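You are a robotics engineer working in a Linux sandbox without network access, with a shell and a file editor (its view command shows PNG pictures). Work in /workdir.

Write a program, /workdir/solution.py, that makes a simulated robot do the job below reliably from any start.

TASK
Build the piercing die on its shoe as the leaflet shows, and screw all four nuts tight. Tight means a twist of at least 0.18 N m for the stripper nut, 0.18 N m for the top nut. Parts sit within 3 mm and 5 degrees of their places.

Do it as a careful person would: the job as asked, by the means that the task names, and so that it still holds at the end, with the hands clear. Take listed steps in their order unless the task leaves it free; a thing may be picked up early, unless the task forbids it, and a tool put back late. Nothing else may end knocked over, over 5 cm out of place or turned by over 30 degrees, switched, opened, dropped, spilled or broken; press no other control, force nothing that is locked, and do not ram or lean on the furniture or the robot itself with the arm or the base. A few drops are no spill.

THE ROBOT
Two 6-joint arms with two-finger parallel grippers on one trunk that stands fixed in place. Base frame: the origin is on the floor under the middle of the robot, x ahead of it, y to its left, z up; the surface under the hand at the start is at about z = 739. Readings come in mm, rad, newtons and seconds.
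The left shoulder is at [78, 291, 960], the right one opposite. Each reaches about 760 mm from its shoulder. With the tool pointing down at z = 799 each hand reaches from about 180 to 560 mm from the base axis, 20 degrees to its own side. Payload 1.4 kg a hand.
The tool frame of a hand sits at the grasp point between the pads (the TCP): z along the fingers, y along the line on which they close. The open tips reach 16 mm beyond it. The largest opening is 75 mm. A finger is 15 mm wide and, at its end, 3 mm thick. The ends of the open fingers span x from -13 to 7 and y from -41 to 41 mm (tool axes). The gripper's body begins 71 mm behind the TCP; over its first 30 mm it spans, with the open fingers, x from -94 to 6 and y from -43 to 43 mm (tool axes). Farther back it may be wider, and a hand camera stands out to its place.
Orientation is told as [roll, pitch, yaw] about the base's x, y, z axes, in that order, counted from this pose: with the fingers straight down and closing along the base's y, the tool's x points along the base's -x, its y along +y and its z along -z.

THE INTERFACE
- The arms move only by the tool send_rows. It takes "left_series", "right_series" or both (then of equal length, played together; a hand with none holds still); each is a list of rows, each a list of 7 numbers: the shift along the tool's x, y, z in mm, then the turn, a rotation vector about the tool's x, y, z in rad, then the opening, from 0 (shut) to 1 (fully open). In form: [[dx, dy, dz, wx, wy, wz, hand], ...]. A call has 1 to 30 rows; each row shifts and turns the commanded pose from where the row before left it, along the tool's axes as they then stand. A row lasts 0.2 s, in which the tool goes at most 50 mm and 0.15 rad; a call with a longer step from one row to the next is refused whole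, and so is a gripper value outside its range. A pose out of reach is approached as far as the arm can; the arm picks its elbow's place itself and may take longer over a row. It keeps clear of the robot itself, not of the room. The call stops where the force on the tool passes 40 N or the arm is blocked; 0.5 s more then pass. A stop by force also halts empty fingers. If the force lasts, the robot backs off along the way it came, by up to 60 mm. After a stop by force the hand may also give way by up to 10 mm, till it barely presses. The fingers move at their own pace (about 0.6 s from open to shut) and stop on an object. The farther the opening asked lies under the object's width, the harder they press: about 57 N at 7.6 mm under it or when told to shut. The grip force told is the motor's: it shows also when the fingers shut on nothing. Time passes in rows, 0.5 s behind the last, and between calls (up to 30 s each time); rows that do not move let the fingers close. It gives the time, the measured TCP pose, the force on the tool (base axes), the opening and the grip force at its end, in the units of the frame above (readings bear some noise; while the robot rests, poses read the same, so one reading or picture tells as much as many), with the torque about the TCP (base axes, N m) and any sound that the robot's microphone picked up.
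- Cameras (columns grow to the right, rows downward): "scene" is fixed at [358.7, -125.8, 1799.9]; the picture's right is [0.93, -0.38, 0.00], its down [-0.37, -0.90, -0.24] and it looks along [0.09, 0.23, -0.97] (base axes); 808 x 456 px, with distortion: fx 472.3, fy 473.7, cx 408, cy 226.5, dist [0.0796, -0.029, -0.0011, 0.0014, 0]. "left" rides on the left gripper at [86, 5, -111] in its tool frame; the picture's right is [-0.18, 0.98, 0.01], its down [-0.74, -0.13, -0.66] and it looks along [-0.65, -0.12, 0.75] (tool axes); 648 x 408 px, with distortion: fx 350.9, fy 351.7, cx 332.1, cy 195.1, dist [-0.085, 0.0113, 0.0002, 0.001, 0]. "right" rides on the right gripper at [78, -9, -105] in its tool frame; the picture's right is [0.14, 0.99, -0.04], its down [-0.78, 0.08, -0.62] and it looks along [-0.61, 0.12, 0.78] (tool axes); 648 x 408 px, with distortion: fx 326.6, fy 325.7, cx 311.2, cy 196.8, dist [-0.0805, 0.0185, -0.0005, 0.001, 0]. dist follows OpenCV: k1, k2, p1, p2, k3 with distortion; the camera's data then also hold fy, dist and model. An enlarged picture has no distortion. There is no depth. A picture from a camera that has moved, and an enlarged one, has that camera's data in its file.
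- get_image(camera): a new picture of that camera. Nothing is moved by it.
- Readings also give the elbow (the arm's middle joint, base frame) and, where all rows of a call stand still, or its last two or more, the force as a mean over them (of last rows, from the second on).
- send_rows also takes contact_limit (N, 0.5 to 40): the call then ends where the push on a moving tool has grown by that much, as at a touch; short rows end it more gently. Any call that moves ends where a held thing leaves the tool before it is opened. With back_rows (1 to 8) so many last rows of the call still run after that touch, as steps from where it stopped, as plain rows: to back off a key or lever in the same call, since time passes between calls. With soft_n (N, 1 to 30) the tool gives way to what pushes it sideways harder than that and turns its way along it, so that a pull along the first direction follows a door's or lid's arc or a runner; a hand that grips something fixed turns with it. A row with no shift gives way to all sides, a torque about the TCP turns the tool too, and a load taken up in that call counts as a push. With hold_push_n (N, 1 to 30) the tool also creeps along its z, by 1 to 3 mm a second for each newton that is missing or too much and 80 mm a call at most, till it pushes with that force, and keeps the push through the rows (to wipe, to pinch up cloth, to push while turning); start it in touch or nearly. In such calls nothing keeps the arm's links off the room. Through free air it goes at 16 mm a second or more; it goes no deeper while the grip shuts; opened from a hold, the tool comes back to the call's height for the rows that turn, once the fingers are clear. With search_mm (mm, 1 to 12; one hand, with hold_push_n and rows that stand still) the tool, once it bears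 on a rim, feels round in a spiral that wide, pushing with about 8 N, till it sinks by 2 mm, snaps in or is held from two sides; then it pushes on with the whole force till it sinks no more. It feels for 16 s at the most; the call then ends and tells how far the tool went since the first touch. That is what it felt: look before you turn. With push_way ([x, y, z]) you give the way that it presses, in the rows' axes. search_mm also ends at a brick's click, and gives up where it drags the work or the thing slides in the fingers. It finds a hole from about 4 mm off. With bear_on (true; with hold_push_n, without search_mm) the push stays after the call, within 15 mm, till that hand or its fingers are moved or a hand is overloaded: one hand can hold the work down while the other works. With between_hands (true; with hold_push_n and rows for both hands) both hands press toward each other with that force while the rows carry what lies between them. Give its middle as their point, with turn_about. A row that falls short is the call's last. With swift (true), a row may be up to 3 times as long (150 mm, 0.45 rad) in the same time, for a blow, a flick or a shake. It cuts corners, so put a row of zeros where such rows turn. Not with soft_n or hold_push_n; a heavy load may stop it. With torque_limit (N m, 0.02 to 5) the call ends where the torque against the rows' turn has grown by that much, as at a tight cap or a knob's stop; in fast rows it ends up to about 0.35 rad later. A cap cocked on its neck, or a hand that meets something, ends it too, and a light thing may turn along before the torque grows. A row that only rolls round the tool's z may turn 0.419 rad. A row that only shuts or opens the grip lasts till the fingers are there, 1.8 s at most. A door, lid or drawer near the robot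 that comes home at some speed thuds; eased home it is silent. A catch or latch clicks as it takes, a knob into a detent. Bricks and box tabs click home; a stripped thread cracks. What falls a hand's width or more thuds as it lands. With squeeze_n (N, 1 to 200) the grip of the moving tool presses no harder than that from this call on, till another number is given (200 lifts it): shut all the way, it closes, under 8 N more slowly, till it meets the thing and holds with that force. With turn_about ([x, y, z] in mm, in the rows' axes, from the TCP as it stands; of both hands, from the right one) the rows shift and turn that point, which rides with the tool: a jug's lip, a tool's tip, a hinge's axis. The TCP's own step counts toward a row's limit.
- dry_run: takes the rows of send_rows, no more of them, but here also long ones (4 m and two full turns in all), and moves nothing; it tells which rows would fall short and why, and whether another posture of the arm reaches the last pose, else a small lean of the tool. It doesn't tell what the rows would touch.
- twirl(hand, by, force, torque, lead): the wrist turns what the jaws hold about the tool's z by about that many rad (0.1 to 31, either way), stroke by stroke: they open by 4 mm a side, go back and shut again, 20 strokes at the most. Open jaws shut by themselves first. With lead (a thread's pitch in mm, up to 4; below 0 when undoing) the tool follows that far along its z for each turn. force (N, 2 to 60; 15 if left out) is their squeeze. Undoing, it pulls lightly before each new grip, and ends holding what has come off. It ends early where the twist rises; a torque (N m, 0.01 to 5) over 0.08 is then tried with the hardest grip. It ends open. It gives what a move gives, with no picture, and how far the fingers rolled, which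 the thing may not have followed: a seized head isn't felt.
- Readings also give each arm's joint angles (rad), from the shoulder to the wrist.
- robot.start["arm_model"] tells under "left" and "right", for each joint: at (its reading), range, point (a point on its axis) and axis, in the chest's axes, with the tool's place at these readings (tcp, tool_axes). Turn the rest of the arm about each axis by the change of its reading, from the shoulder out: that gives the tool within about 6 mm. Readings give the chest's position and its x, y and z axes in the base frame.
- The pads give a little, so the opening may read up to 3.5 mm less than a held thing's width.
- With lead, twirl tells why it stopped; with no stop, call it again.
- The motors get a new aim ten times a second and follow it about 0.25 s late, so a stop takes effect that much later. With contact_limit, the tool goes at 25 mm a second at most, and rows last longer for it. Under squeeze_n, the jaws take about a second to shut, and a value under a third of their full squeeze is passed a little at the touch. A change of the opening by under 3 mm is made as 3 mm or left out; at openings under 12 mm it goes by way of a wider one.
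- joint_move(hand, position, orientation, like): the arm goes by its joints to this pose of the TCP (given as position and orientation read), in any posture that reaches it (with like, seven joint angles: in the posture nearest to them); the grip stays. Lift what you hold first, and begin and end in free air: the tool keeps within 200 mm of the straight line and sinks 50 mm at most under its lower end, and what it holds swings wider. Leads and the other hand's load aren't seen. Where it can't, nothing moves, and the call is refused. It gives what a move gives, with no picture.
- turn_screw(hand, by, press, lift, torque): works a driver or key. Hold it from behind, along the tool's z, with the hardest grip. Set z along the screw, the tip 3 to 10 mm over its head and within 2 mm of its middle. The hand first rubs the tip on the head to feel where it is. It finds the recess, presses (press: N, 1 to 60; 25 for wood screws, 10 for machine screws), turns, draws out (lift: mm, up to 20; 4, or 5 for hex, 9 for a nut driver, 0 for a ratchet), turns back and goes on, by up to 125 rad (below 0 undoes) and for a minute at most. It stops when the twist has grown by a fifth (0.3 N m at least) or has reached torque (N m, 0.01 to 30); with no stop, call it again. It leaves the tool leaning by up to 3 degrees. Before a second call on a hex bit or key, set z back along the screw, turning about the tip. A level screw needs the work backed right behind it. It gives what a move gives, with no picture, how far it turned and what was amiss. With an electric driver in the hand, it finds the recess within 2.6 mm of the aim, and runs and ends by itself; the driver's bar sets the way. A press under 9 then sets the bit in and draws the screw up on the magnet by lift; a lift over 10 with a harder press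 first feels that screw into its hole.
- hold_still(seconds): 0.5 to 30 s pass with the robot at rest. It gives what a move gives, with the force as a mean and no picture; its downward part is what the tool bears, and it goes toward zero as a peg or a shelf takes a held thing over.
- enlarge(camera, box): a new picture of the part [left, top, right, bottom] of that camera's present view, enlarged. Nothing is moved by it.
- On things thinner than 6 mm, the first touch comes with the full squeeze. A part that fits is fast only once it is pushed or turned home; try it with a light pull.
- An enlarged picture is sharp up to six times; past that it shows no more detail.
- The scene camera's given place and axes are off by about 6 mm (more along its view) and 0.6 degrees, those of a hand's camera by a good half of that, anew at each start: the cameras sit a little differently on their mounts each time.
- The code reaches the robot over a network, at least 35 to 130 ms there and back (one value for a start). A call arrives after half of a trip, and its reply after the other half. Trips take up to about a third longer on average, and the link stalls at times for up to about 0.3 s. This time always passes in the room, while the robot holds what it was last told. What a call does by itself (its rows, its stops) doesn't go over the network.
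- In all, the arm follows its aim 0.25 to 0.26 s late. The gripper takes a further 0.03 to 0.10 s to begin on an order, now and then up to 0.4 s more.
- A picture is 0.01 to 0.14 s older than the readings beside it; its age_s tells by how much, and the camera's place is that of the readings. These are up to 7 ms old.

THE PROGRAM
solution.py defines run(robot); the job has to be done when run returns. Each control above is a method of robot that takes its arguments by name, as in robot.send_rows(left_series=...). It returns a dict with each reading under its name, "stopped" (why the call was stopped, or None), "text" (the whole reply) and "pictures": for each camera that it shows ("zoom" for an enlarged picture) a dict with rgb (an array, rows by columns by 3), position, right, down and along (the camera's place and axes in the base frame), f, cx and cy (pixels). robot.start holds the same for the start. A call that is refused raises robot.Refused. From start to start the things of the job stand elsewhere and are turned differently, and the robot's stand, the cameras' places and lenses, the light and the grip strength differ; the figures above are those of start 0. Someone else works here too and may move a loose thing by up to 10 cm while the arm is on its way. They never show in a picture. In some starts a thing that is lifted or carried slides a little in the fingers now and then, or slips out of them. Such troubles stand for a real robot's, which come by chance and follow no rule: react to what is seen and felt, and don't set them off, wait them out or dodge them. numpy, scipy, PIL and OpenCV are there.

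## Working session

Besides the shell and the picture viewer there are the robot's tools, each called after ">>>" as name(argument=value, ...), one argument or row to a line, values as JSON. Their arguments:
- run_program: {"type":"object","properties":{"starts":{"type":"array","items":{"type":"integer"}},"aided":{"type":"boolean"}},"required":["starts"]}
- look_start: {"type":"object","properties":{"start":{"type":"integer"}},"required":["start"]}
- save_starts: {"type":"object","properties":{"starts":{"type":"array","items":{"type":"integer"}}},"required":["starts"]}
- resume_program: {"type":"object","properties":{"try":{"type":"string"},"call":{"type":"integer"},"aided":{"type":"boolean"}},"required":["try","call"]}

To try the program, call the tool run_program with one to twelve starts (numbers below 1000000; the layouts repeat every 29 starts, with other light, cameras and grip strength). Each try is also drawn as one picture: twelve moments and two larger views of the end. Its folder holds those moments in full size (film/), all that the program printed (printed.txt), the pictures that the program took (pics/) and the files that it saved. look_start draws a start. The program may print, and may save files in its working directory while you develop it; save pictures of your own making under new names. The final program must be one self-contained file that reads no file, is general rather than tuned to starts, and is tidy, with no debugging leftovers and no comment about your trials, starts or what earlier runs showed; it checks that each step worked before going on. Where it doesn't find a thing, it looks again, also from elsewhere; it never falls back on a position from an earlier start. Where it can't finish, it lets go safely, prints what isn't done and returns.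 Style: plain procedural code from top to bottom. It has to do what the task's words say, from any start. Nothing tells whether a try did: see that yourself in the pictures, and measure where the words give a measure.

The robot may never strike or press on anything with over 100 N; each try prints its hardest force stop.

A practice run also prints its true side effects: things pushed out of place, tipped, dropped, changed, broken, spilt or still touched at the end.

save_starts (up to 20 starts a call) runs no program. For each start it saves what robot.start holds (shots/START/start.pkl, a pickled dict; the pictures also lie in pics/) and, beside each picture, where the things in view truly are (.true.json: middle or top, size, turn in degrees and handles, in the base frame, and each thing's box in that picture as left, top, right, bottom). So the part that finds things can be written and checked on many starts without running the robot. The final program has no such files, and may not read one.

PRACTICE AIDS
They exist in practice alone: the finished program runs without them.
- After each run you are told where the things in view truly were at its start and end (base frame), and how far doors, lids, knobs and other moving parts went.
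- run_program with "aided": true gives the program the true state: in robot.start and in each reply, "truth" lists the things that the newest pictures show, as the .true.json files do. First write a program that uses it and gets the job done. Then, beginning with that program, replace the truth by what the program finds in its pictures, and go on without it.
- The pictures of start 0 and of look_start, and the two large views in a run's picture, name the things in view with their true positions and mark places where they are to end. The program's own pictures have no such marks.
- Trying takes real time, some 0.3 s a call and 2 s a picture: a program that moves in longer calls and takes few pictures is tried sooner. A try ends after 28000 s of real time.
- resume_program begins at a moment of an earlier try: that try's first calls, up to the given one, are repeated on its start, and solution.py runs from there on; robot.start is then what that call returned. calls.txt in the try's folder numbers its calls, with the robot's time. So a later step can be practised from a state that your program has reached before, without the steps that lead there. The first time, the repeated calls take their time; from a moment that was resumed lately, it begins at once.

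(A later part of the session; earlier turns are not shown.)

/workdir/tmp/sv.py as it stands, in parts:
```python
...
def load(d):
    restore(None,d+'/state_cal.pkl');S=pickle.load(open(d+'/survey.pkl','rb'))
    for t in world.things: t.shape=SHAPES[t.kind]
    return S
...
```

```bash
cd /workdir && cat src/55_survey.py
```

```text
# ---------------------------------------------------------- finding things

PLAN_GRAIN = 1.25


def plan_of(view):
    """The view's edges as seen from straight above, as if all lay on the bench, and the plan's corner."""
    if 'plan' not in view.levels:
        eye = view.pose[:3, 3]
        coarse = 4 * PLAN_GRAIN
        grid = lambda xs, ys: np.stack(np.broadcast_arrays(xs[None, :], ys[:, None], world.table), -1)
        xs, ys = np.arange(100, 900, coarse), np.arange(-700, 700, coarse)
        points = grid(xs, ys)
        seen = length(points - eye) < 2 * (eye[2] - world.table)
        seen[seen] = in_sight(view, points[seen])
        seen[:8, :8] |= not seen.any()
        column, row, width, height = cv2.boundingRect(seen.astype(np.uint8))
        seen = np.kron(cv2.erode(seen.astype(np.uint8), None)[row:row + height, column:column + width], np.ones((4, 4), np.float32))
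        corner = np.array([xs[column], ys[row]]) - 1.5 * PLAN_GRAIN
        points = grid(*(start + PLAN_GRAIN * np.arange(4 * count) for start, count in zip(corner, (width, height))))
        blur = int(np.clip(.6 * PLAN_GRAIN * view.lens[0, 0] / (eye[2] - world.table), 1, 4))
        image = sample(smoothed(view, blur), pixels(view.lens, carry(inverse(view.pose), points)))
        view.levels['plan'] = edge_field(image) * seen[..., None], corner
    return view.levels['plan']


def resting(form, lean):
    """The pose of a shape that stands (0), lies (a quarter turn) or is upside down (a half) on level 0."""
    pose = frame(axes=rotation([0, lean, 0])) @ frame(-form.top * world.scale / 2 * UP)
    return shifted(pose, (form.solids[:, 2].max() * abs(np.sin(lean)) + form.top / 2 * abs(np.cos(lean))) * world.scale * UP)


def peaks(scores, count, apart):
    """Rows and columns of the highest scores that lie some cells apart."""
    found = []
    while len(found) < count and scores.max() > .1:
        row, column = np.unravel_index(scores.argmax(), scores.shape)
        cv2.circle(scores, (int(column), int(row)), apart, 0, -1)
        found.append((row, column))
    return found


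def match_face(view, form, lean, level, count):
    """The poses on a level at which the outline of a shape's upper face matches a view best."""
    field, corner = plan_of(view)
    eye, rest = view.pose[:3, 3], resting(form, lean)
    points, ways = model_edges(form, carry(inverse(rest), 1e4 * UP), .5)
    points, ways = carry(rest, points * world.scale), ways @ rest[:3, :3].T
    face = abs(ways[:, 2]) < .8
    height = np.median(points[face, 2])
    face &= abs(points[:, 2] - height) < 3.5
    zoom = (eye[2] - world.table) / (eye[2] - level - height)
    grain = max(PLAN_GRAIN, zoom * length(points[face, :2]).max() / 20)
    field = cv2.resize(field, None, fx=PLAN_GRAIN / grain, fy=PLAN_GRAIN / grain, interpolation=cv2.INTER_AREA)
    field = np.pad(cv2.GaussianBlur(field, (0, 0), .7), ((21, 21), (21, 21), (0, 0)))
    yaws = [0.] if form.circular and abs(np.sin(lean)) < .1 else np.arange(56 if lean else 28) * np.pi / 28
    scores = []
    for yaw in yaws:
        axes = rotation(yaw * UP)[:2].T
        columns, rows = np.round(points[face] @ axes * zoom / grain + 21).astype(int).T
        template = np.zeros((43, 43, 2), np.float32)
        np.add.at(template, (rows, columns), -doubled(ways[face] @ axes) / face.sum())
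        scores.append(cv2.matchTemplate(field, template, cv2.TM_CCORR))
    turns, poses = np.argmax(scores, 0), []
    for row, column in peaks(np.max(scores, 0) * grain / PLAN_GRAIN, count, 8):
        place = corner + (np.array([column, row]) + .5) * grain - PLAN_GRAIN / 2
        poses.append(upright(np.r_[eye[:2] + (place - eye[:2]) / zoom, level], yaws[turns[row, column]]) @ rest)
    return poses


def match_post(view, form, level, count):
    """The poses on a level at which a tall round shape matches a view best, sought on rings round the camera."""
    field, corner = plan_of(view)
    field = cv2.GaussianBlur(field, (0, 0), 1.2)
    eye = view.pose[:3, 3]
    turns = np.exp(1j * (np.arctan2(view.pose[1, 2], view.pose[0, 2]) + np.arange(-2, 2, .008))).astype(np.complex64)
    radii = np.arange(0, 1.5 * (eye[2] - level), 2.5)
    flat = lambda points: (points[:, 0] + 1j * points[:, 1]) * (eye[2] - world.table) / (eye[2] - points[:, 2])
    scores = []
    for ring, radius in enumerate(radii):
        if ring % 10 == 0:
            points, ways = model_edges(form, np.array([-radius - 12, 0, eye[2] - level]) / world.scale, 6)
        at = points * world.scale + [radius, 0, level]
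        places = (np.outer(flat(at), turns) + complex(*(eye[:2] - corner))) / PLAN_GRAIN
        edges = sample(field, np.dstack([places.real, places.imag])).view(np.complex64)[..., 0]
        scores.append(-(np.exp(-2j * np.angle(flat(at + .01 * ways) - flat(at))) @ edges / turns ** 2).real / len(at))
    places = [radii[row] * turns[column] for row, column in peaks(np.array(scores), count, 7)]
    return [frame([eye[0] + place.real, eye[1] + place.imag, level]) for place in places]


def right_tint(view, thing):
    """Whether a thing is as much redder than green, and greener than blue, as its material."""
    colours = colours_of(view, thing)
    if colours is None:
        return False
    red, green, blue = (colours / view.grey).T
    tint = np.median(np.array([red - green, green - blue]) / (red + green + blue + 20), 1)
    low, high = TINTS[thing.shape.material]
    return np.all((low <= tint) & (tint <= high))


def appraise(view, edges, thing, sway):
    """Fits a proposed thing to a view, and notes how well it agrees (worth) and how large it seems (size)."""
    thing.worth, thing.size = 0, 1
    if not right_tint(view, thing):
        return
    if max(thing.shape.radius, thing.shape.top) > 30:
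        thing.pose = at_height(search_picture(edges, thing, 16, grain=1.5), view, thing.pose[2, 3])
    spread, reaches = ([10, 10, 10], (7, 5, 3, 2)) if thing.shape.material == 'red' else ([4, 4, 30 * sway], (4, 2, 1))
    fit = fit_thing([edges], thing, spread + [sway, sway, .06], reaches)
    if fit.share > .5 and fit.least > .35 and fit.count > 40:
        thing.pose, thing.worth = at_height(fit.pose, view, thing.pose[2, 3]), (fit.share - .45) ** 2 * fit.count
        if thing.shape.material == 'brass':
            free = fit_thing([edges], thing, [30, 30, 30, .01, .01, .02], (1.5, 1))
            thing.size = length(fit.pose[:3, 3] - view.pose[:3, 3]) / length(free.pose[:3, 3] - view.pose[:3, 3])


def at_height(pose, view, height):
    """The pose moved to a height along a view's line of sight."""
    sight = pose[:3, 3] - view.pose[:3, 3]
    return shifted(pose, sight * (height - pose[2, 3]) / sight[2])


def leaning(thing):
    """Things like a plate that lies flat on the bench, but with an edge up on something next to it."""
    long, wide = solids_of(thing)[0, 2:4]
    for edge in np.array([(long, 0, 0), (-long, 0, 0), (0, wide, 0), (0, -wide, 0)]):
        rise = max(level_under(carry(thing.pose, part * edge)) for part in (.5, 1, 1.5)) - world.table
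        for slope in np.array([.55, .9]) * min(rise / length(edge), .75) if rise else ():
            pose = thing.pose @ frame(slope * length(edge) * UP, rotation(np.arcsin(slope) * np.cross(unit(edge), UP)))
            yield new_thing(thing.kind, pose)


def proposals(view, kind, rests, sway=.01, dropped=False):
    """Things of a kind that a view may show in any of the rests (lean and height); a plate that was dropped may also lean."""
    form, found = SHAPES[kind], []
    edges = prepared(view, kind, 1.2 * (view.pose[2, 3] - world.table))
    for lean, height in rests:
        if height + form.top > view.pose[2, 3] - 40:
            continue
        post = form.top > 3 * form.radius and not lean
        for pose in match_post(edges, form, height, 4) if post else match_face(edges, form, lean, height, 8):
            found.append(new_thing(kind, pose))
            appraise(view, edges, found[-1], sway)
            if dropped and not form.circular and not lean and height == world.table:
                for thing in leaning(new_thing(kind, pose)):
                    thing.pose = at_height(shifted(thing.pose, (height - thing.pose[2, 3]) * UP), view, thing.pose[2, 3])
                    appraise(view, edges, thing, .15)
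                    found.append(thing)
    return [thing for thing in found if thing.worth > .3]


def merged(found):
    """The things of the right size that the proposals amount to, the surest first."""
    things = []
    for thing in sorted(found, key=lambda thing: -thing.worth):
        for other in things:
            shift = middle_of(thing) - middle_of(other)
            if length(shift) < 15 and abs(shift[2]) < 5 and abs(lean_of(thing.pose) - lean_of(other.pose)) < .5:
                other.worth += thing.worth
                other.pose = shifted(other.pose, shift * thing.worth / other.worth)
                other.size += (thing.size - other.size) * thing.worth / other.worth
                break
        else:
            things.append(Record(**vars(thing)))
    return sorted((thing for thing in things if .93 < thing.size < 1.04), key=lambda thing: -thing.worth)


def view_over(place, height=165., tilt=0., arm=None, turn=0.):
    """Takes a hand to where its camera sees a place, with about that tilt and turned by about that much either way."""
    arm = arm or min(arms.values(), key=lambda arm: length(place - SHOULDERS[arm.hand]))
    poses = np.array([upright(place, yaw) for yaw in YAWS])[:, None] @ [viewpoint(arm, np.zeros(3), 0, tilt, height) for tilt in TILTS]
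    ahead = .5 * bearing(arm, place) if place[0] > 330 else -1.3 * np.sign(SHOULDERS[arm.hand][1])
    turns = abs(wrapped(YAWS - (yaw_of(arm.pose) if turn else ahead)))
    costs = pose_costs(arm, poses, 0, 0, obstacles(arm.held)) + shade_costs(arm, poses, place)
    costs += 8 * (turns[:, None] - turn) ** 2 + 15 * (TILTS - tilt) ** 2
    park(other_arm(arm))
    if np.isinf(costs).all():
        goal = viewpoint(arm, place, bearing(arm, place), .8, height + 40)
    else:
        goal = poses[np.unravel_index(costs.argmin(), costs.shape)]
    arm.grip = 0.
    travel(arm, goal)
    return arm


def views_over(places, height=165., arm=None):
    """Whole views of places, one after the other. In the corners next to the robot the hand looks both ways."""
    for place in places:
        for turn in (0, 2.5) if place[0] <= 330 and abs(place[1]) > 200 else (0,):
            with suppress(Unfinished):
                yield place, whole_view(view_over(place, height, 0, arm, turn))


def bench_places(shift):
    xs = np.arange(260, 600, 100) + shift
    return [np.array([x, y + shift, world.table]) for row, y in enumerate(range(-400, 401, 160)) for x in xs[::(-1) ** row]]


def places_round(place):
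    """Where to look for something that was at a place: there, round it, and then all over the bench."""
    near = [place] + [place + 130 * way for way in PRISM_FACES[:16:3]]
    return [np.r_[np.clip(spot[:2], [230, -520], [680, 520]), world.table] for spot in near] + bench_places(0)


def move_die(base, pose):
    shoe = pose @ inverse(base.seat)
    for thing in fitted():
        thing.pose = shoe @ thing.seat


def standing(base):
    """The pose of a part of the die, made level and brought near to the height that it has while the die is on the bench."""
    error = base.pose[2, 3] - world.table - base.seat[2, 3]
    return shifted(level(base.pose), (np.clip(error, -7, 7) - error) * UP)


def match_die(view, base):
    """Seeks the die in a view by the part that the next one goes on; tells whether it is there."""
    start, fits = standing(base), []
    for error in (-.06, 0, .06):
        for pose in match_face(view, base.shape, 0, start[2, 3] + error * (view.pose[2, 3] - start[2, 3]), 3):
            move_die(base, upright(pose[:3, 3], yaw_of(start) + wrapped(yaw_of(pose) - yaw_of(start), np.pi)))
            fits.append(fit_thing([view], base, [20, 20, 20, .05, .05, .06], (8, 4, 2, 1)))
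    best = max((fit for fit in fits if fit.count > 100), key=lambda fit: (fit.share - .5) * fit.count, default=None)
    seen = best is not None and best.share > .56
    move_die(base, level(at_height(best.pose, view, start[2, 3])) if seen else start)
    return seen


def find_die(base, arm=None):
    if not any(match_die(view, base) for _, view in views_over(places_round(base.pose[:3, 3]), 200, arm)):
        raise Unfinished('the %s is not to be seen' % base.kind)


def shoe_in_scene():
    """Seeks the shoe with the scene camera; tells whether it shows."""
    scene = make_view(world.robot.start['pictures']['scene'])
    places = pixels(scene.lens, carry(inverse(scene.pose), [(x, y, world.table) for x in (200, 680) for y in (-280, 300)]))
    box = np.clip(np.r_[places.min(0), places.max(0)], 0, scene.rgb.shape[1::-1] * 2).astype(int)
    return match_die(make_view(world.robot.enlarge(camera='scene', box=box.tolist())['pictures']['zoom']), world.shoe)


def get_bearings():
    """Finds the shoe and calibrates both arms on it, anew if it has been moved meanwhile."""
    for attempt in range(3):
        for arm in arms.values():
            park(arm)
        if attempt == 2 or not shoe_in_scene():
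            find_die(world.shoe)
        before, world.sightings = world.shoe.pose, []
        if all(calibrate(arm) for arm in arms.values()):
            measured, world.shoe.pose = world.shoe.pose, before
            if attempt == 2 or not shoe_in_scene() or length(difference(before, world.shoe.pose)[:2]) < 8:
                world.shoe.pose = measured
                return
    raise Unfinished('the cameras on the hands do not make out the shoe')


def lacking(kind):
    return next(len(step.places) for step in STEPS if step.kind == kind) - len(loose(kind) + fitted(kind))


def level_under(place):
    """The height of the highest known thing at a place, else that of the bench."""
    covers = [cover_of(thing) for thing in world.things]
    return max([world.table] + [pose[2, 3] + solids[0, 6] for pose, solids in covers if beside(carry(inverse(pose), place), solids[0]) < 2])


def take_note(kind, thing):
    """Enters a thing in the list; a rack is entered together with the parts in it, the stripper plate with its stand."""
    if kind in RACKS:
        world.things += [new_thing(kind, thing.pose @ frame([x, 0, PERCHES[kind] * world.scale])) for x in solids_of(thing)[1:3, 0]]
        thing = new_thing('rack', thing.pose)
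    elif kind in PERCHES:
        world.things.append(new_thing('stand', shifted(thing.pose, (world.table - thing.pose[2, 3]) * UP)))
    world.things.append(thing)


def survey():
    """Finds the parts in views of the whole bench. Of things that look alike, those of the right size count."""
    found = {step.kind: [] for step in STEPS}
    for shift in (0, 55):
        world.things = [world.shoe]
        for _, view in views_over(bench_places(shift)):
            for kind in found:
                perch = 0 if kind in RACKS else PERCHES.get(kind, 0)
                found[kind] += proposals(view, RACKS.get(kind, kind), [(0, world.table + perch * world.scale)])
        entries = [(kind, thing) for kind in found for thing in merged(found[kind])]
        for kind, thing in sorted(entries, key=lambda entry: max(entry[1].size - .98, 0) / .012 - np.log(entry[1].worth)):
            thing.pose = level(thing.pose)
            if thing.worth > 8 and all(level_under(thing.pose[:3, 3] + 7 * way) == world.table for way in PRISM_FACES[::4]):
                if lacking(kind):
                    take_note(kind, thing)
                elif kind.endswith('nut'):
                    thing.kind = 'stranger'
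                    world.things.append(thing)
        if not any(lacking(step.kind) for step in STEPS):
            break
    places = [thing.pose[:3, 3] for thing in world.things if thing.kind != 'stranger']
    world.bench = (places @ PRISM_FACES[:16].T).max(0)


def off_colour(view):
    """How much, from 0 to 1, each pixel's colour differs from the bench's; shadows don't count."""
    if 'off' not in view.levels:
        hues = np.log(smoothed(view, 2) + 6)
        hues -= hues.mean(2, keepdims=True)
        bench = np.array([(x, y, world.table) for x in range(200, 720, 8) for y in range(-560, 560, 8)])
        bench = bench[in_sight(view, bench, world.things) & (off_bench(bench) < 40)]
        usual = np.median(sample(hues, pixels(view.lens, carry(inverse(view.pose), bench))[None])[0], 0) if len(bench) else hues
        view.levels['off'] = np.clip((length(hues - usual) - .03) / .07, 0, 1)
    return view.levels['off']


def match_patch(view, thing, reach, turns):
    """Shifts and turns a thing on the bench till it covers a patch of another colour best; gives how well, up to 1."""
    eye, middle = view.pose[:3, 3], middle_of(thing)
    zoom = (eye[2] - world.table) / (eye[2] - middle[2])
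    half = int(zoom * (thing.shape.top / 2 + 2 * thing.shape.radius) + 6 + reach)
    grid = eye + zoom * (middle - eye) + np.mgrid[-half:half + 1, -half:half + 1, :1].reshape(3, -1).T
    grid, seen = grid.reshape(2 * half + 1, -1, 3), in_sight(view, grid).reshape(2 * half + 1, -1)
    field = (sample(off_colour(view), pixels(view.lens, carry(inverse(view.pose), grid))) - .4) * seen
    grid, best = grid[reach:-reach, reach:-reach], -1
    for yaws in (turns, (-.1, -.05, .05, .1), (-.02, .02)):
        for pose in [turned(thing.pose, yaw * UP, middle_of(thing)) for yaw in yaws]:
            back = inverse(pose)
            inside = hidden(carry(back, grid).reshape(-1, 3), carry(back, eye), [solid_hull(solid, 0) for solid in solids_of(thing)])
            inside = inside.reshape(grid.shape[:2]).astype(np.float32)
            ring = cv2.dilate(inside, np.ones((7, 7))) - inside
            scores = cv2.matchTemplate(field, inside / (inside.sum() + 1) - ring / (ring.sum() + 1), cv2.TM_CCORR)
            if scores.max() > best:
                shift = np.array(np.unravel_index(scores.argmax(), scores.shape)) - reach
                best, thing.pose = scores.max(), shifted(pose, np.r_[shift / zoom, 0])
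    return best


def fallen(view, kind):
    """Things of a kind that may lie on their side on the bench, where a view shows unknown patches of about their size."""
    form, eye, found = SHAPES[kind], view.pose[:3, 3], []
    _, _, patches, centres = cv2.connectedComponentsWithStats((off_colour(view) > .6).astype(np.uint8))
    for area, centre in zip(patches[1:, 4], centres[1:]):
        thing = new_thing(kind, resting(form, np.pi / 2))
        ray = view.pose[:3, :3] @ inverse(view.lens) @ np.r_[centre, 1]
        depth = (world.table + middle_of(thing)[2] - eye[2]) / min(ray[2], -.01)
        middle, size = eye + depth * ray, area * (depth / view.lens[0, 0]) ** 2 / (2 * form.radius * form.top)
        if ray[2] < -.5 and .2 < size < 2 and off_bench(middle) < 60 and in_sight(view, middle[None], world.things)[0]:
            thing.pose = shifted(thing.pose, middle - middle_of(thing))
            thing.worth, thing.size = 60 * (match_patch(view, thing, 10, np.arange(24) * np.pi / 12) - .4), 1
            if thing.worth > 0 and right_tint(view, thing):
                found.append(right_way_round(view, thing))
    return found


def right_way_round(view, thing):
    """Settles what a fallen part's patch leaves open: a punch's head is its dark end, and a short part shows its turn by its edges."""
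    ways = [new_thing(thing.kind, turned(thing.pose, yaw * UP, middle_of(thing))) for yaw in YAWS[::3]]
    if thing.kind in RACKS:
        ends = carry(inverse(view.pose), [carry(way.pose, .95 * thing.shape.top * world.scale * UP) for way in ways[::6]])
        thing.pose = ways[6 * sample(smoothed(view, 4), pixels(view.lens, ends)[None])[0].sum(1).argmin()].pose
        return thing
    edges = prepared(view, thing.kind, length(middle_of(thing) - view.pose[:3, 3]))
    for way in ways:
        appraise(view, edges, way, .01)
    thing.worth /= 10
    return max(ways + [thing], key=lambda way: way.worth)


def lying_about(view, kind, place, lost, sway):
    """Things of a kind, not known yet, that a view shows in any rest on the bench or on the things near a place."""
    form = SHAPES[kind]
    leans = np.arange(1 if kind in RACKS else 1 + form.turns) * np.pi / 2
    perch = world.table + PERCHES.get(kind, 0) * world.scale
    heights = {level_under(place + [x, y, 0]) for x in range(-60, 61, 15) for y in range(-60, 61, 15)} | {world.table, perch}
    heights = {round((height - world.table) / 6): height for height in sorted(heights, reverse=True)}.values()
    found, things = proposals(view, kind, [(lean, height) for lean in leans for height in heights], sway, True), []
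    for thing in merged(found + fallen(view, kind) if form.waist and form.radius < 40 else found):
        middle, corners = middle_of(thing), sorted(box_corners(thing), key=lambda corner: corner[2])
        foot = corners[0][2]
        perched = kind in PERCHES and lean_of(thing.pose) < .2 and abs(foot - perch) < 4
        grounds = [level_under(middle)] + [level_under((corners[0] + corners[1]) / 2)] * bool(.15 < lean_of(thing.pose) < 1)
        supported = abs(foot - grounds).min() < 6 + 20 * sway or perched and (not lost or length(middle - middle_of(lost)) < 130)
        hidden_part = len(visible_edges(view, thing, thing.pose, world.things, 3)[0]) < .4 * len(visible_edges(view, thing, thing.pose, [], 3)[0])
        sight = unit(middle - view.pose[:3, 3])
        known = any(length(np.cross(sight, middle - middle_of(other))) < 15 for other in world.things if other.shape is form)
        if supported and not hidden_part and not known and off_bench(middle) < 125 + 100 * form.plain:
            things.append(thing)
    return things


def settled(thing):
    """The thing, set exactly on the face on which it nearly rests."""
    rest = upright((0, 0, 0), yaw_of(thing.pose)) @ resting(thing.shape, round(2 * lean_of(thing.pose) / np.pi) * np.pi / 2)
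    turn = difference(thing.pose, rest)[3:]
    if length(turn) < .1:
        thing.pose = turned(thing.pose, turn, middle_of(thing))
    return thing


def seek(kind, lost):
    """Looks for a part, first where it was lost, and makes sure of it by a close look from another side.
    Parts in whose place it lies have been knocked away, and are sought in their turn.
    """
    best = Record(worth=0)
    for place, view in views_over(places_round(middle_of(lost or world.shoe))):
        with suppress(Unfinished):
            for guess in lying_about(view, kind, place, lost, .01)[:2]:
                middle = middle_of(guess)
                arm = view_over(middle, 60 + top_of(guess) - middle[2], .3, turn=.7)
                for thing in lying_about(look(arm, box_corners(guess, 25)), kind, middle, lost, .1):
                    if thing.worth > best.worth and length(middle_of(thing) - middle) < 20:
                        best = thing
                if best.worth > 4:
                    break
        if best.worth > 4:
            break
    if best.worth < 1.5:
        raise Unfinished('a %s is not to be found' % kind)
    cover, solids = cover_of(best)
    knocked = [other for step in STEPS for other in loose(step.kind) if abs(box_corners(best)[:, 2].min() - other.pose[2, 3]) < 4
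               and lean_of(best.pose) < .1 and beside(carry(inverse(cover), other.pose[:3, 3]), solids[0]) < 5]
    world.things = obstacles(*knocked) + [settled(best)]
```

```bash
cd /workdir && ls -d runs/* 2>/dev/null | tail -3; ls | head -30; cat dev/tl.py; cat dev/sh.py; ls -d */048* | head -20
```

```text
runs/059_start205
runs/060_start205
runs/061_start205
dev
pics
runs
shots
solution.py
src
start0
tmp
# timeline of a run without log: python3 dev/tl.py RUN A B
import sys,glob,os,json,numpy as np
d='/workdir/runs/'+sys.argv[1];A,B=int(sys.argv[2]),int(sys.argv[3])
F=sorted((f for f in glob.glob(d+'/pics/*[a-z].json') if 'true' not in f),key=lambda f:int(os.path.basename(f).split('_')[0]))[3:]
L=[l.split() for l in open(d+'/calls.txt')];P=dict(zip([int(l[0]) for l in L if l[3]!='send_rows'],F))
t0=0;s='';last=None
for l in L:
    c,t=int(l[0]),float(l[1])
    if A<=c<=B:
        if c in P:
            p=json.load(open(P[c]))['position']
            s+=' .' if p==last else ' [%d:%.0f,%.0f,%.0f]'%(c,*p)
            last=p
        else: s+=' %.1f'%(t-t0)
    t0=t
print(s)
import sys,cv2,glob,os,numpy as np
# usage: sh.py cols run id id-id cCALL fFILM run id ...
cols=int(sys.argv[1]);ims=[]
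def pics_of(d):
    F=sorted((f for f in glob.glob(d+'/pics/*[a-z].json') if 'true' not in f),key=lambda f:int(os.path.basename(f).split('_')[0]))
    C=[int(l.split()[0]) for l in open(d+'/calls.txt') if l.split()[0].isdigit() and l.split()[3] in('enlarge','get_image')]
    return dict(zip(C[::-1],F[::-1]))
for a in sys.argv[2:]:
    if 'start' in a: d='/workdir/runs/'+a;continue
    if a[0]=='c': fs=[pics_of(d)[int(a[1:])][:-4]+'png']
    elif a[0]=='f': fs=[sorted(glob.glob(d+'/film/*.png'))[int(a[1:])]]
    else: fs=[f'{d}/dbg/{i:04d}.jpg' for i in range(int(a.split('-')[0]),int(a.split('-')[-1])+1)]
    for f in fs:
        im=cv2.imread(f);W,H=(648,408) if cols<4 else (486,306) if cols<5 else (388,280)
        s=min(W/im.shape[1],H/im.shape[0]);im=cv2.resize(im,None,fx=s,fy=s,interpolation=cv2.INTER_AREA)[:H,:W]
        if a[0]=='c': im=(255*(im/255.)**.7).astype(np.uint8)
        ims.append(np.pad(im,((0,H-im.shape[0]),(0,W-im.shape[1]),(0,0))))
while len(ims)%cols: ims.append(ims[0]*0)
cv2.imwrite('/workdir/tmp/a.png',np.vstack([np.hstack(ims[i:i+cols]) for i in range(0,len(ims),cols)]))
runs/048_start200
runs/048_start201
runs/048_start202
runs/048_start203
runs/048_start204
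runs/048_start205
runs/048_start206
runs/048_start207
runs/048_start208
runs/048_start209
runs/048_start210
runs/048_start211
```

```bash
cd /workdir && cat runs/048_start203/printed.txt; ls runs/048_start203 runs/048_start203/film; wc -l runs/048_start203/calls.txt; ls runs/048_start203/pics | wc -l; python3 dev/sh.py 2 048_start203 f0 f5 f6 f11
```

```text
Fitted: die button.
Fitted: die button.
A strip guide is no longer where it was; seeking it.
Fitted: strip guide.
Fitted: strip guide.
Fitted: stripper plate.
Fitted: stripper nut.
Fitted: stripper nut.
Fitted: guide pillar.
A guide pillar is no longer where it was; seeking it.
Trying again, because a guide pillar is not to be found.
Trying again, because a guide pillar is not to be found.
Trying again, because a guide pillar is not to be found.
Trying again, because a guide pillar is not to be found.
Stopped because a guide pillar is not to be found. Not fitted: 1 x guide pillar, 2 x die spring, 1 x punch plate, 2 x headed punch, 1 x backing plate, 2 x top nut.
runs/048_start203:
calls.txt
film
film.png
pics
printed.txt
solution.py

runs/048_start203/film:
00_0s.png
01_53s.png
02_106s.png
03_189s.png
04_301s.png
05_465s.png
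06_715s.png
07_880s.png
08_1085s.png
09_1340s.png
10_1655s.png
11_1962s.png
1273 runs/048_start203/calls.txt
1026
```

View /workdir/tmp/a.png

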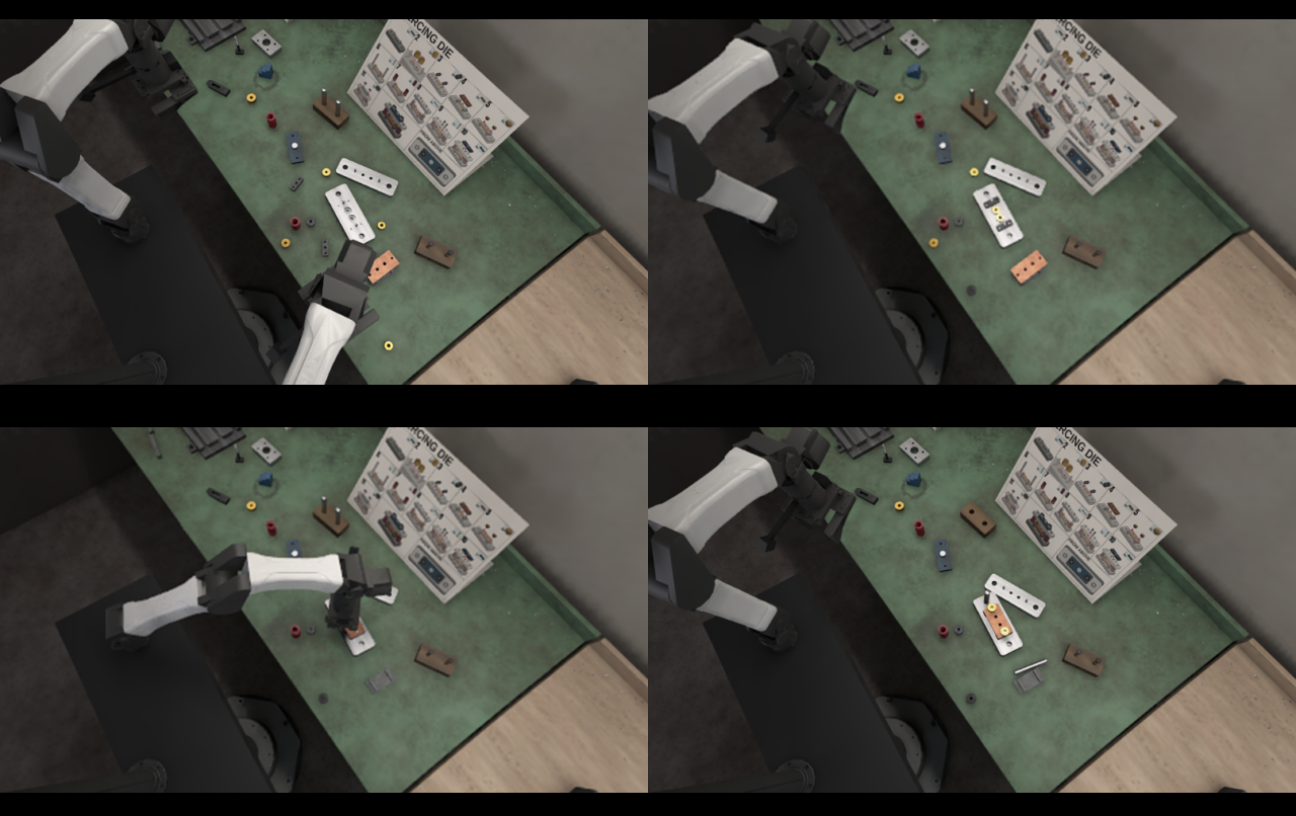

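```bash
cd /workdir && awk '$2>1000 && $2<1250' runs/048_start203/calls.txt | head -3; awk '$2>1000 && $2<1250' runs/048_start203/calls.txt | tail -1; python3 dev/tl.py 048_start203 690 900; grep -h -i -A8 '"rest\|stand' shots/0/*.true.json | head -30; python3 - <<'E'
import json,glob
f=glob.glob('/workdir/shots/0/**/*.true.json',recursive=True)
d=json.load(open(f[0]))
for x in (d if isinstance(d,list) else d.get('things',d)):
    s=json.dumps(x)
    if 'rest' in s or 'stand' in s: print(s)
E
```

```text
657 1000.5 s send_rows
658 1000.5 s enlarge
659 1000.6 s enlarge
869 1248.4 s get_image
 3.8 0.9 1.8 3.1 [694:415,-32,871] [695:415,-32,871] 1.4 1.0 1.1 1.2 1.4 1.7 2.0 [703:404,89,866] [704:405,89,866] 1.1 1.3 1.0 2.5 1.0 1.7 2.4 [712:417,-29,871] [713:417,-29,871] 1.5 1.1 3.8 0.9 1.8 2.3 [720:402,82,869] [721:402,81,869] 1.0 1.2 0.9 2.6 0.9 1.8 1.8 [729:406,86,868] [730:405,86,868] 1.5 0.9 3.0 0.9 1.8 1.7 [737:405,87,867] [738:405,87,867] 1.4 1.0 3.3 1.0 1.5 2.6 [745:393,70,912] [746:393,69,912] . 3.5 [749:509,383,925] 1.6 1.0 1.0 [753:518,380,896] 1.8 1.0 0.9 [757:519,383,852] 1.0 0.9 1.0 0.9 1.0 0.9 1.0 1.0 1.3 2.4 [768:516,382,887] 5.2 [770:539,278,878] [771:539,278,878] 4.6 1.7 [774:543,278,864] [775:308,4,929] [776:543,278,864] 2.1 [778:538,278,857] [779:308,4,929] [780:538,278,857] 2.5 [782:541,275,858] [783:308,4,929] [784:541,275,858] 2.5 1.4 [787:542,277,851] [788:308,4,928] [789:542,277,851] 1.9 1.6 [792:542,277,841] [793:308,4,928] [794:542,277,841] 1.7 1.5 2.1 4.4 3.0 [800:422,207,961] [801:422,207,961] [802:422,206,961] 2.7 [804:524,352,924] 1.7 0.9 1.0 [808:531,352,897] 1.8 1.0 0.9 [812:532,352,852] 1.0 1.3 2.4 [816:527,351,886] 5.5 [818:441,118,881] . 4.2 1.9 [822:446,110,888] [823:396,-243,962] [824:446,110,888] 2.1 1.4 [827:444,112,873] [828:396,-243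,962] [829:444,112,873] 2.5 [831:441,114,907] 4.0 1.6 [834:444,109,892] [835:444,108,892] 3.5 1.9 [838:446,107,886] [839:206,-189,1006] [840:446,107,886] . 2.4 1.4 [844:445,107,875] [845:206,-189,1006] [846:445,107,875] . 1.8 1.7 1.8 [851:447,107,856] [852:206,-189,1006] [853:447,107,856] . 1.2 1.8 3.2 2.6 [859:370,52,954] [860:370,53,954] . . . . . . . 2.1 [869:368,137,1029] 2.3 [871:356,70,987] 2.3 [873:404,89,958] 2.0 [875:397,157,988] 2.8 [877:315,151,1005] 4.3 3.6 [880:295,-82,1005] 2.4 [882:391,-169,996] 2.3 [884:435,-104,967] 4.2 [886:274,-465,1012] 7.0 1.6 [889:297,-338,1019] 5.8 [891:148,-390,962] 2.7 [893:140,-445,968] 3.3 [895:309,-339,984] 1.9 [897:376,-358,975] 2.4 [899:420,-263,994] 2.0grep: shots/0/*.true.json: No such file or directory
```

```bash
cd /workdir && python3 dev/sh.py 4 048_start203 c816 c818 c819 c822 c823 c824 c827 c828 c829 c831 c834 c835 c838 c839 c840 c844 c845 c846 c851 c852 c853 c859 c860 c869
```

```text
(no output)
```

View /workdir/tmp/a.png

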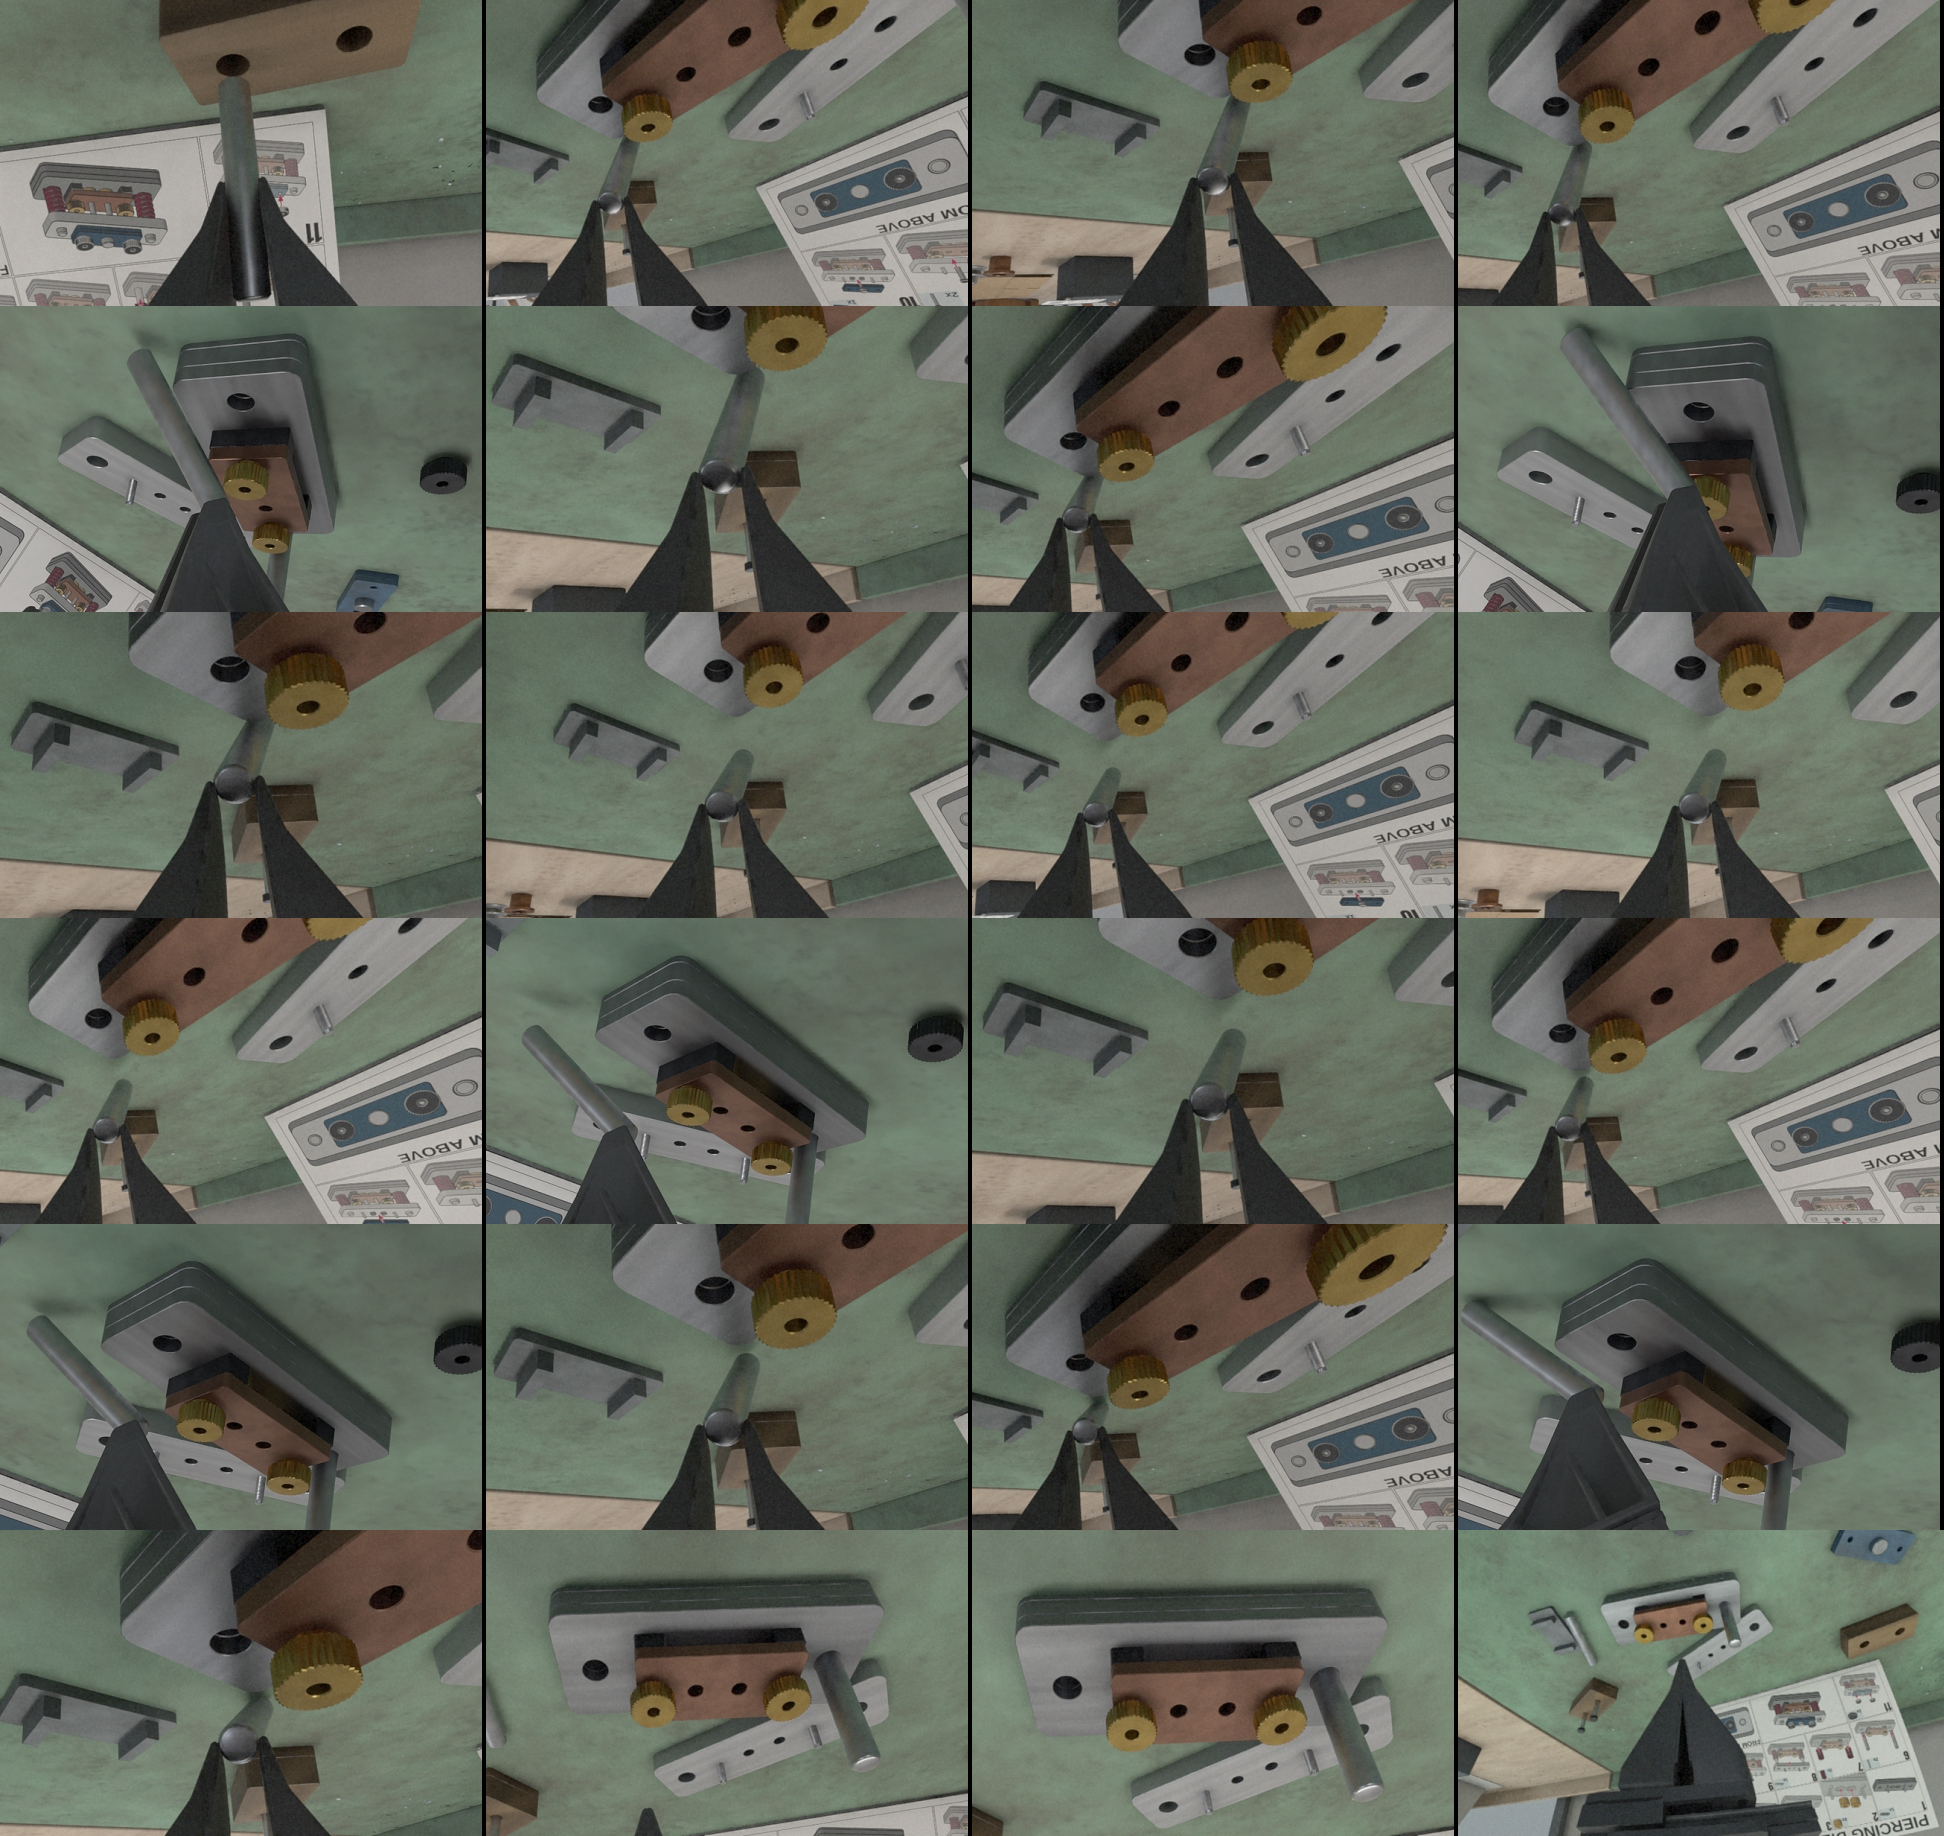

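```bash
cd /workdir && f=$(find shots pics runs/048_start203 -name "*.true.json" | head -1); echo $f; python3 - <<E
import json
d=json.load(open("$f"))
s=json.dumps(d)
import re
for m in re.finditer('stripper',s): print(s[max(0,m.start()-20):m.start()+230]);print()
E
python3 dev/sh.py 3 048_start203 c869 c871 c873 c880 c882 c884; cat tmp/sv2.py | head -40
```

```text
shots/3/pics/000_scene.true.json
0, 257]}, {"name": "stripper plate", "centre": [344.0, -201.0, 763.0], "size": [92.0, 46.0, 8.0], "yaw": -71.0, "tilt": 0, "foot_top_z": [758.0, 767.0], "box": [486, 262, 531, 296]}, {"name": "punch plate", "centre": [594.0, 9.0, 760.0], "size": [179

9, 167]}, {"name": "stripper nut", "centre": [374.0, 180.0, 749.0], "size": [25.0, 25.0, 15.0], "yaw": -159.0, "tilt": 0, "foot_top_z": [742.0, 756.0]}, {"name": "top nut", "centre": [334.0, -279.0, 749.0], "size": [27.0, 27.0, 15.0], "yaw": 76.0, "t

SRC='/workdir/src'
exec(open('/workdir/dev/hooks.py').read())
import json,re
D.quiet=1;log=lambda *a:None;D.save=False
def pics_of(d):
    F=sorted((f for f in glob.glob(d+'/pics/*[a-z].json') if 'true' not in f),key=lambda f:int(os.path.basename(f).split('_')[0]))[3:]
    C=[int(l.split()[0]) for l in open(d+'/calls.txt') if l.split()[0].isdigit() and l.split()[3] in('enlarge','get_image')]
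    return dict(zip(C,F))
def read(f):
    p=json.load(open(f));p['rgb']=np.array(Image.open(f[:-4]+'png').convert('RGB'));return p
def load(d):
    """survey views of a run"""
    if os.path.exists(d+'/survey.pkl'):
        restore(None,d+'/state_cal.pkl');V=pickle.load(open(d+'/survey.pkl','rb'))['views']
        for v in V: v.hand=min(HANDS,key=lambda h:abs(arms[h].lens-v.lens).sum())
    else:
        restore(None,d+'/state_survey.pkl');V=[]
        last=int(re.findall(r'CHECKPOINT survey call (\d+)',open(d+'/log.txt').read())[0])
        for c,f in pics_of(d).items():
            h=f.split('_')[-1][:-5]
            if c<=last and h in HANDS:
                p=read(f);a=arms[h];cp=camera_pose(p);cp[:3,:3]=rotation(rotation_vector(cp));a.reading=cp@inverse(a.told_mount);a.pose=true_pose(a,a.reading);a.opening=0
                if not hasattr(a,'greys'): a.greys=[np.ones(3)]
                V.append(make_view(p,a));V[-1].hand=h
    for t in world.things: t.shape=SHAPES.get(t.kind,t.shape)
    for h in HANDS:
        if len(getattr(arms[h],'greys',[]))>1: continue
        G=[colours_of(v,world.shoe) for v in V if v.hand==h];G=[np.median(g,0) for g in G if g is not None and len(g)>100];g=np.median([g/g.mean() for g in G],0)
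        for v in V:
            if v.hand==h: v.grey=g
    return V
DIRS=sorted(os.path.dirname(f) for f in glob.glob('/workdir/runs/*/survey.pkl')+glob.glob('/workdir/runs/032*/state_survey.pkl'))
def crop(v,p,r=45,n=160):
    c=carry(inverse(v.pose),p);q=pixels(v.lens,c);h=r*v.lens[0,0]/c[2]
    M=np.array([[2*h/n,0,q[0]-h],[0,2*h/n,q[1]-h]]);return cv2.warpAffine(v.rgb,M,(n,n),flags=cv2.INTER_CUBIC|cv2.WARP_INVERSE_MAP)
```

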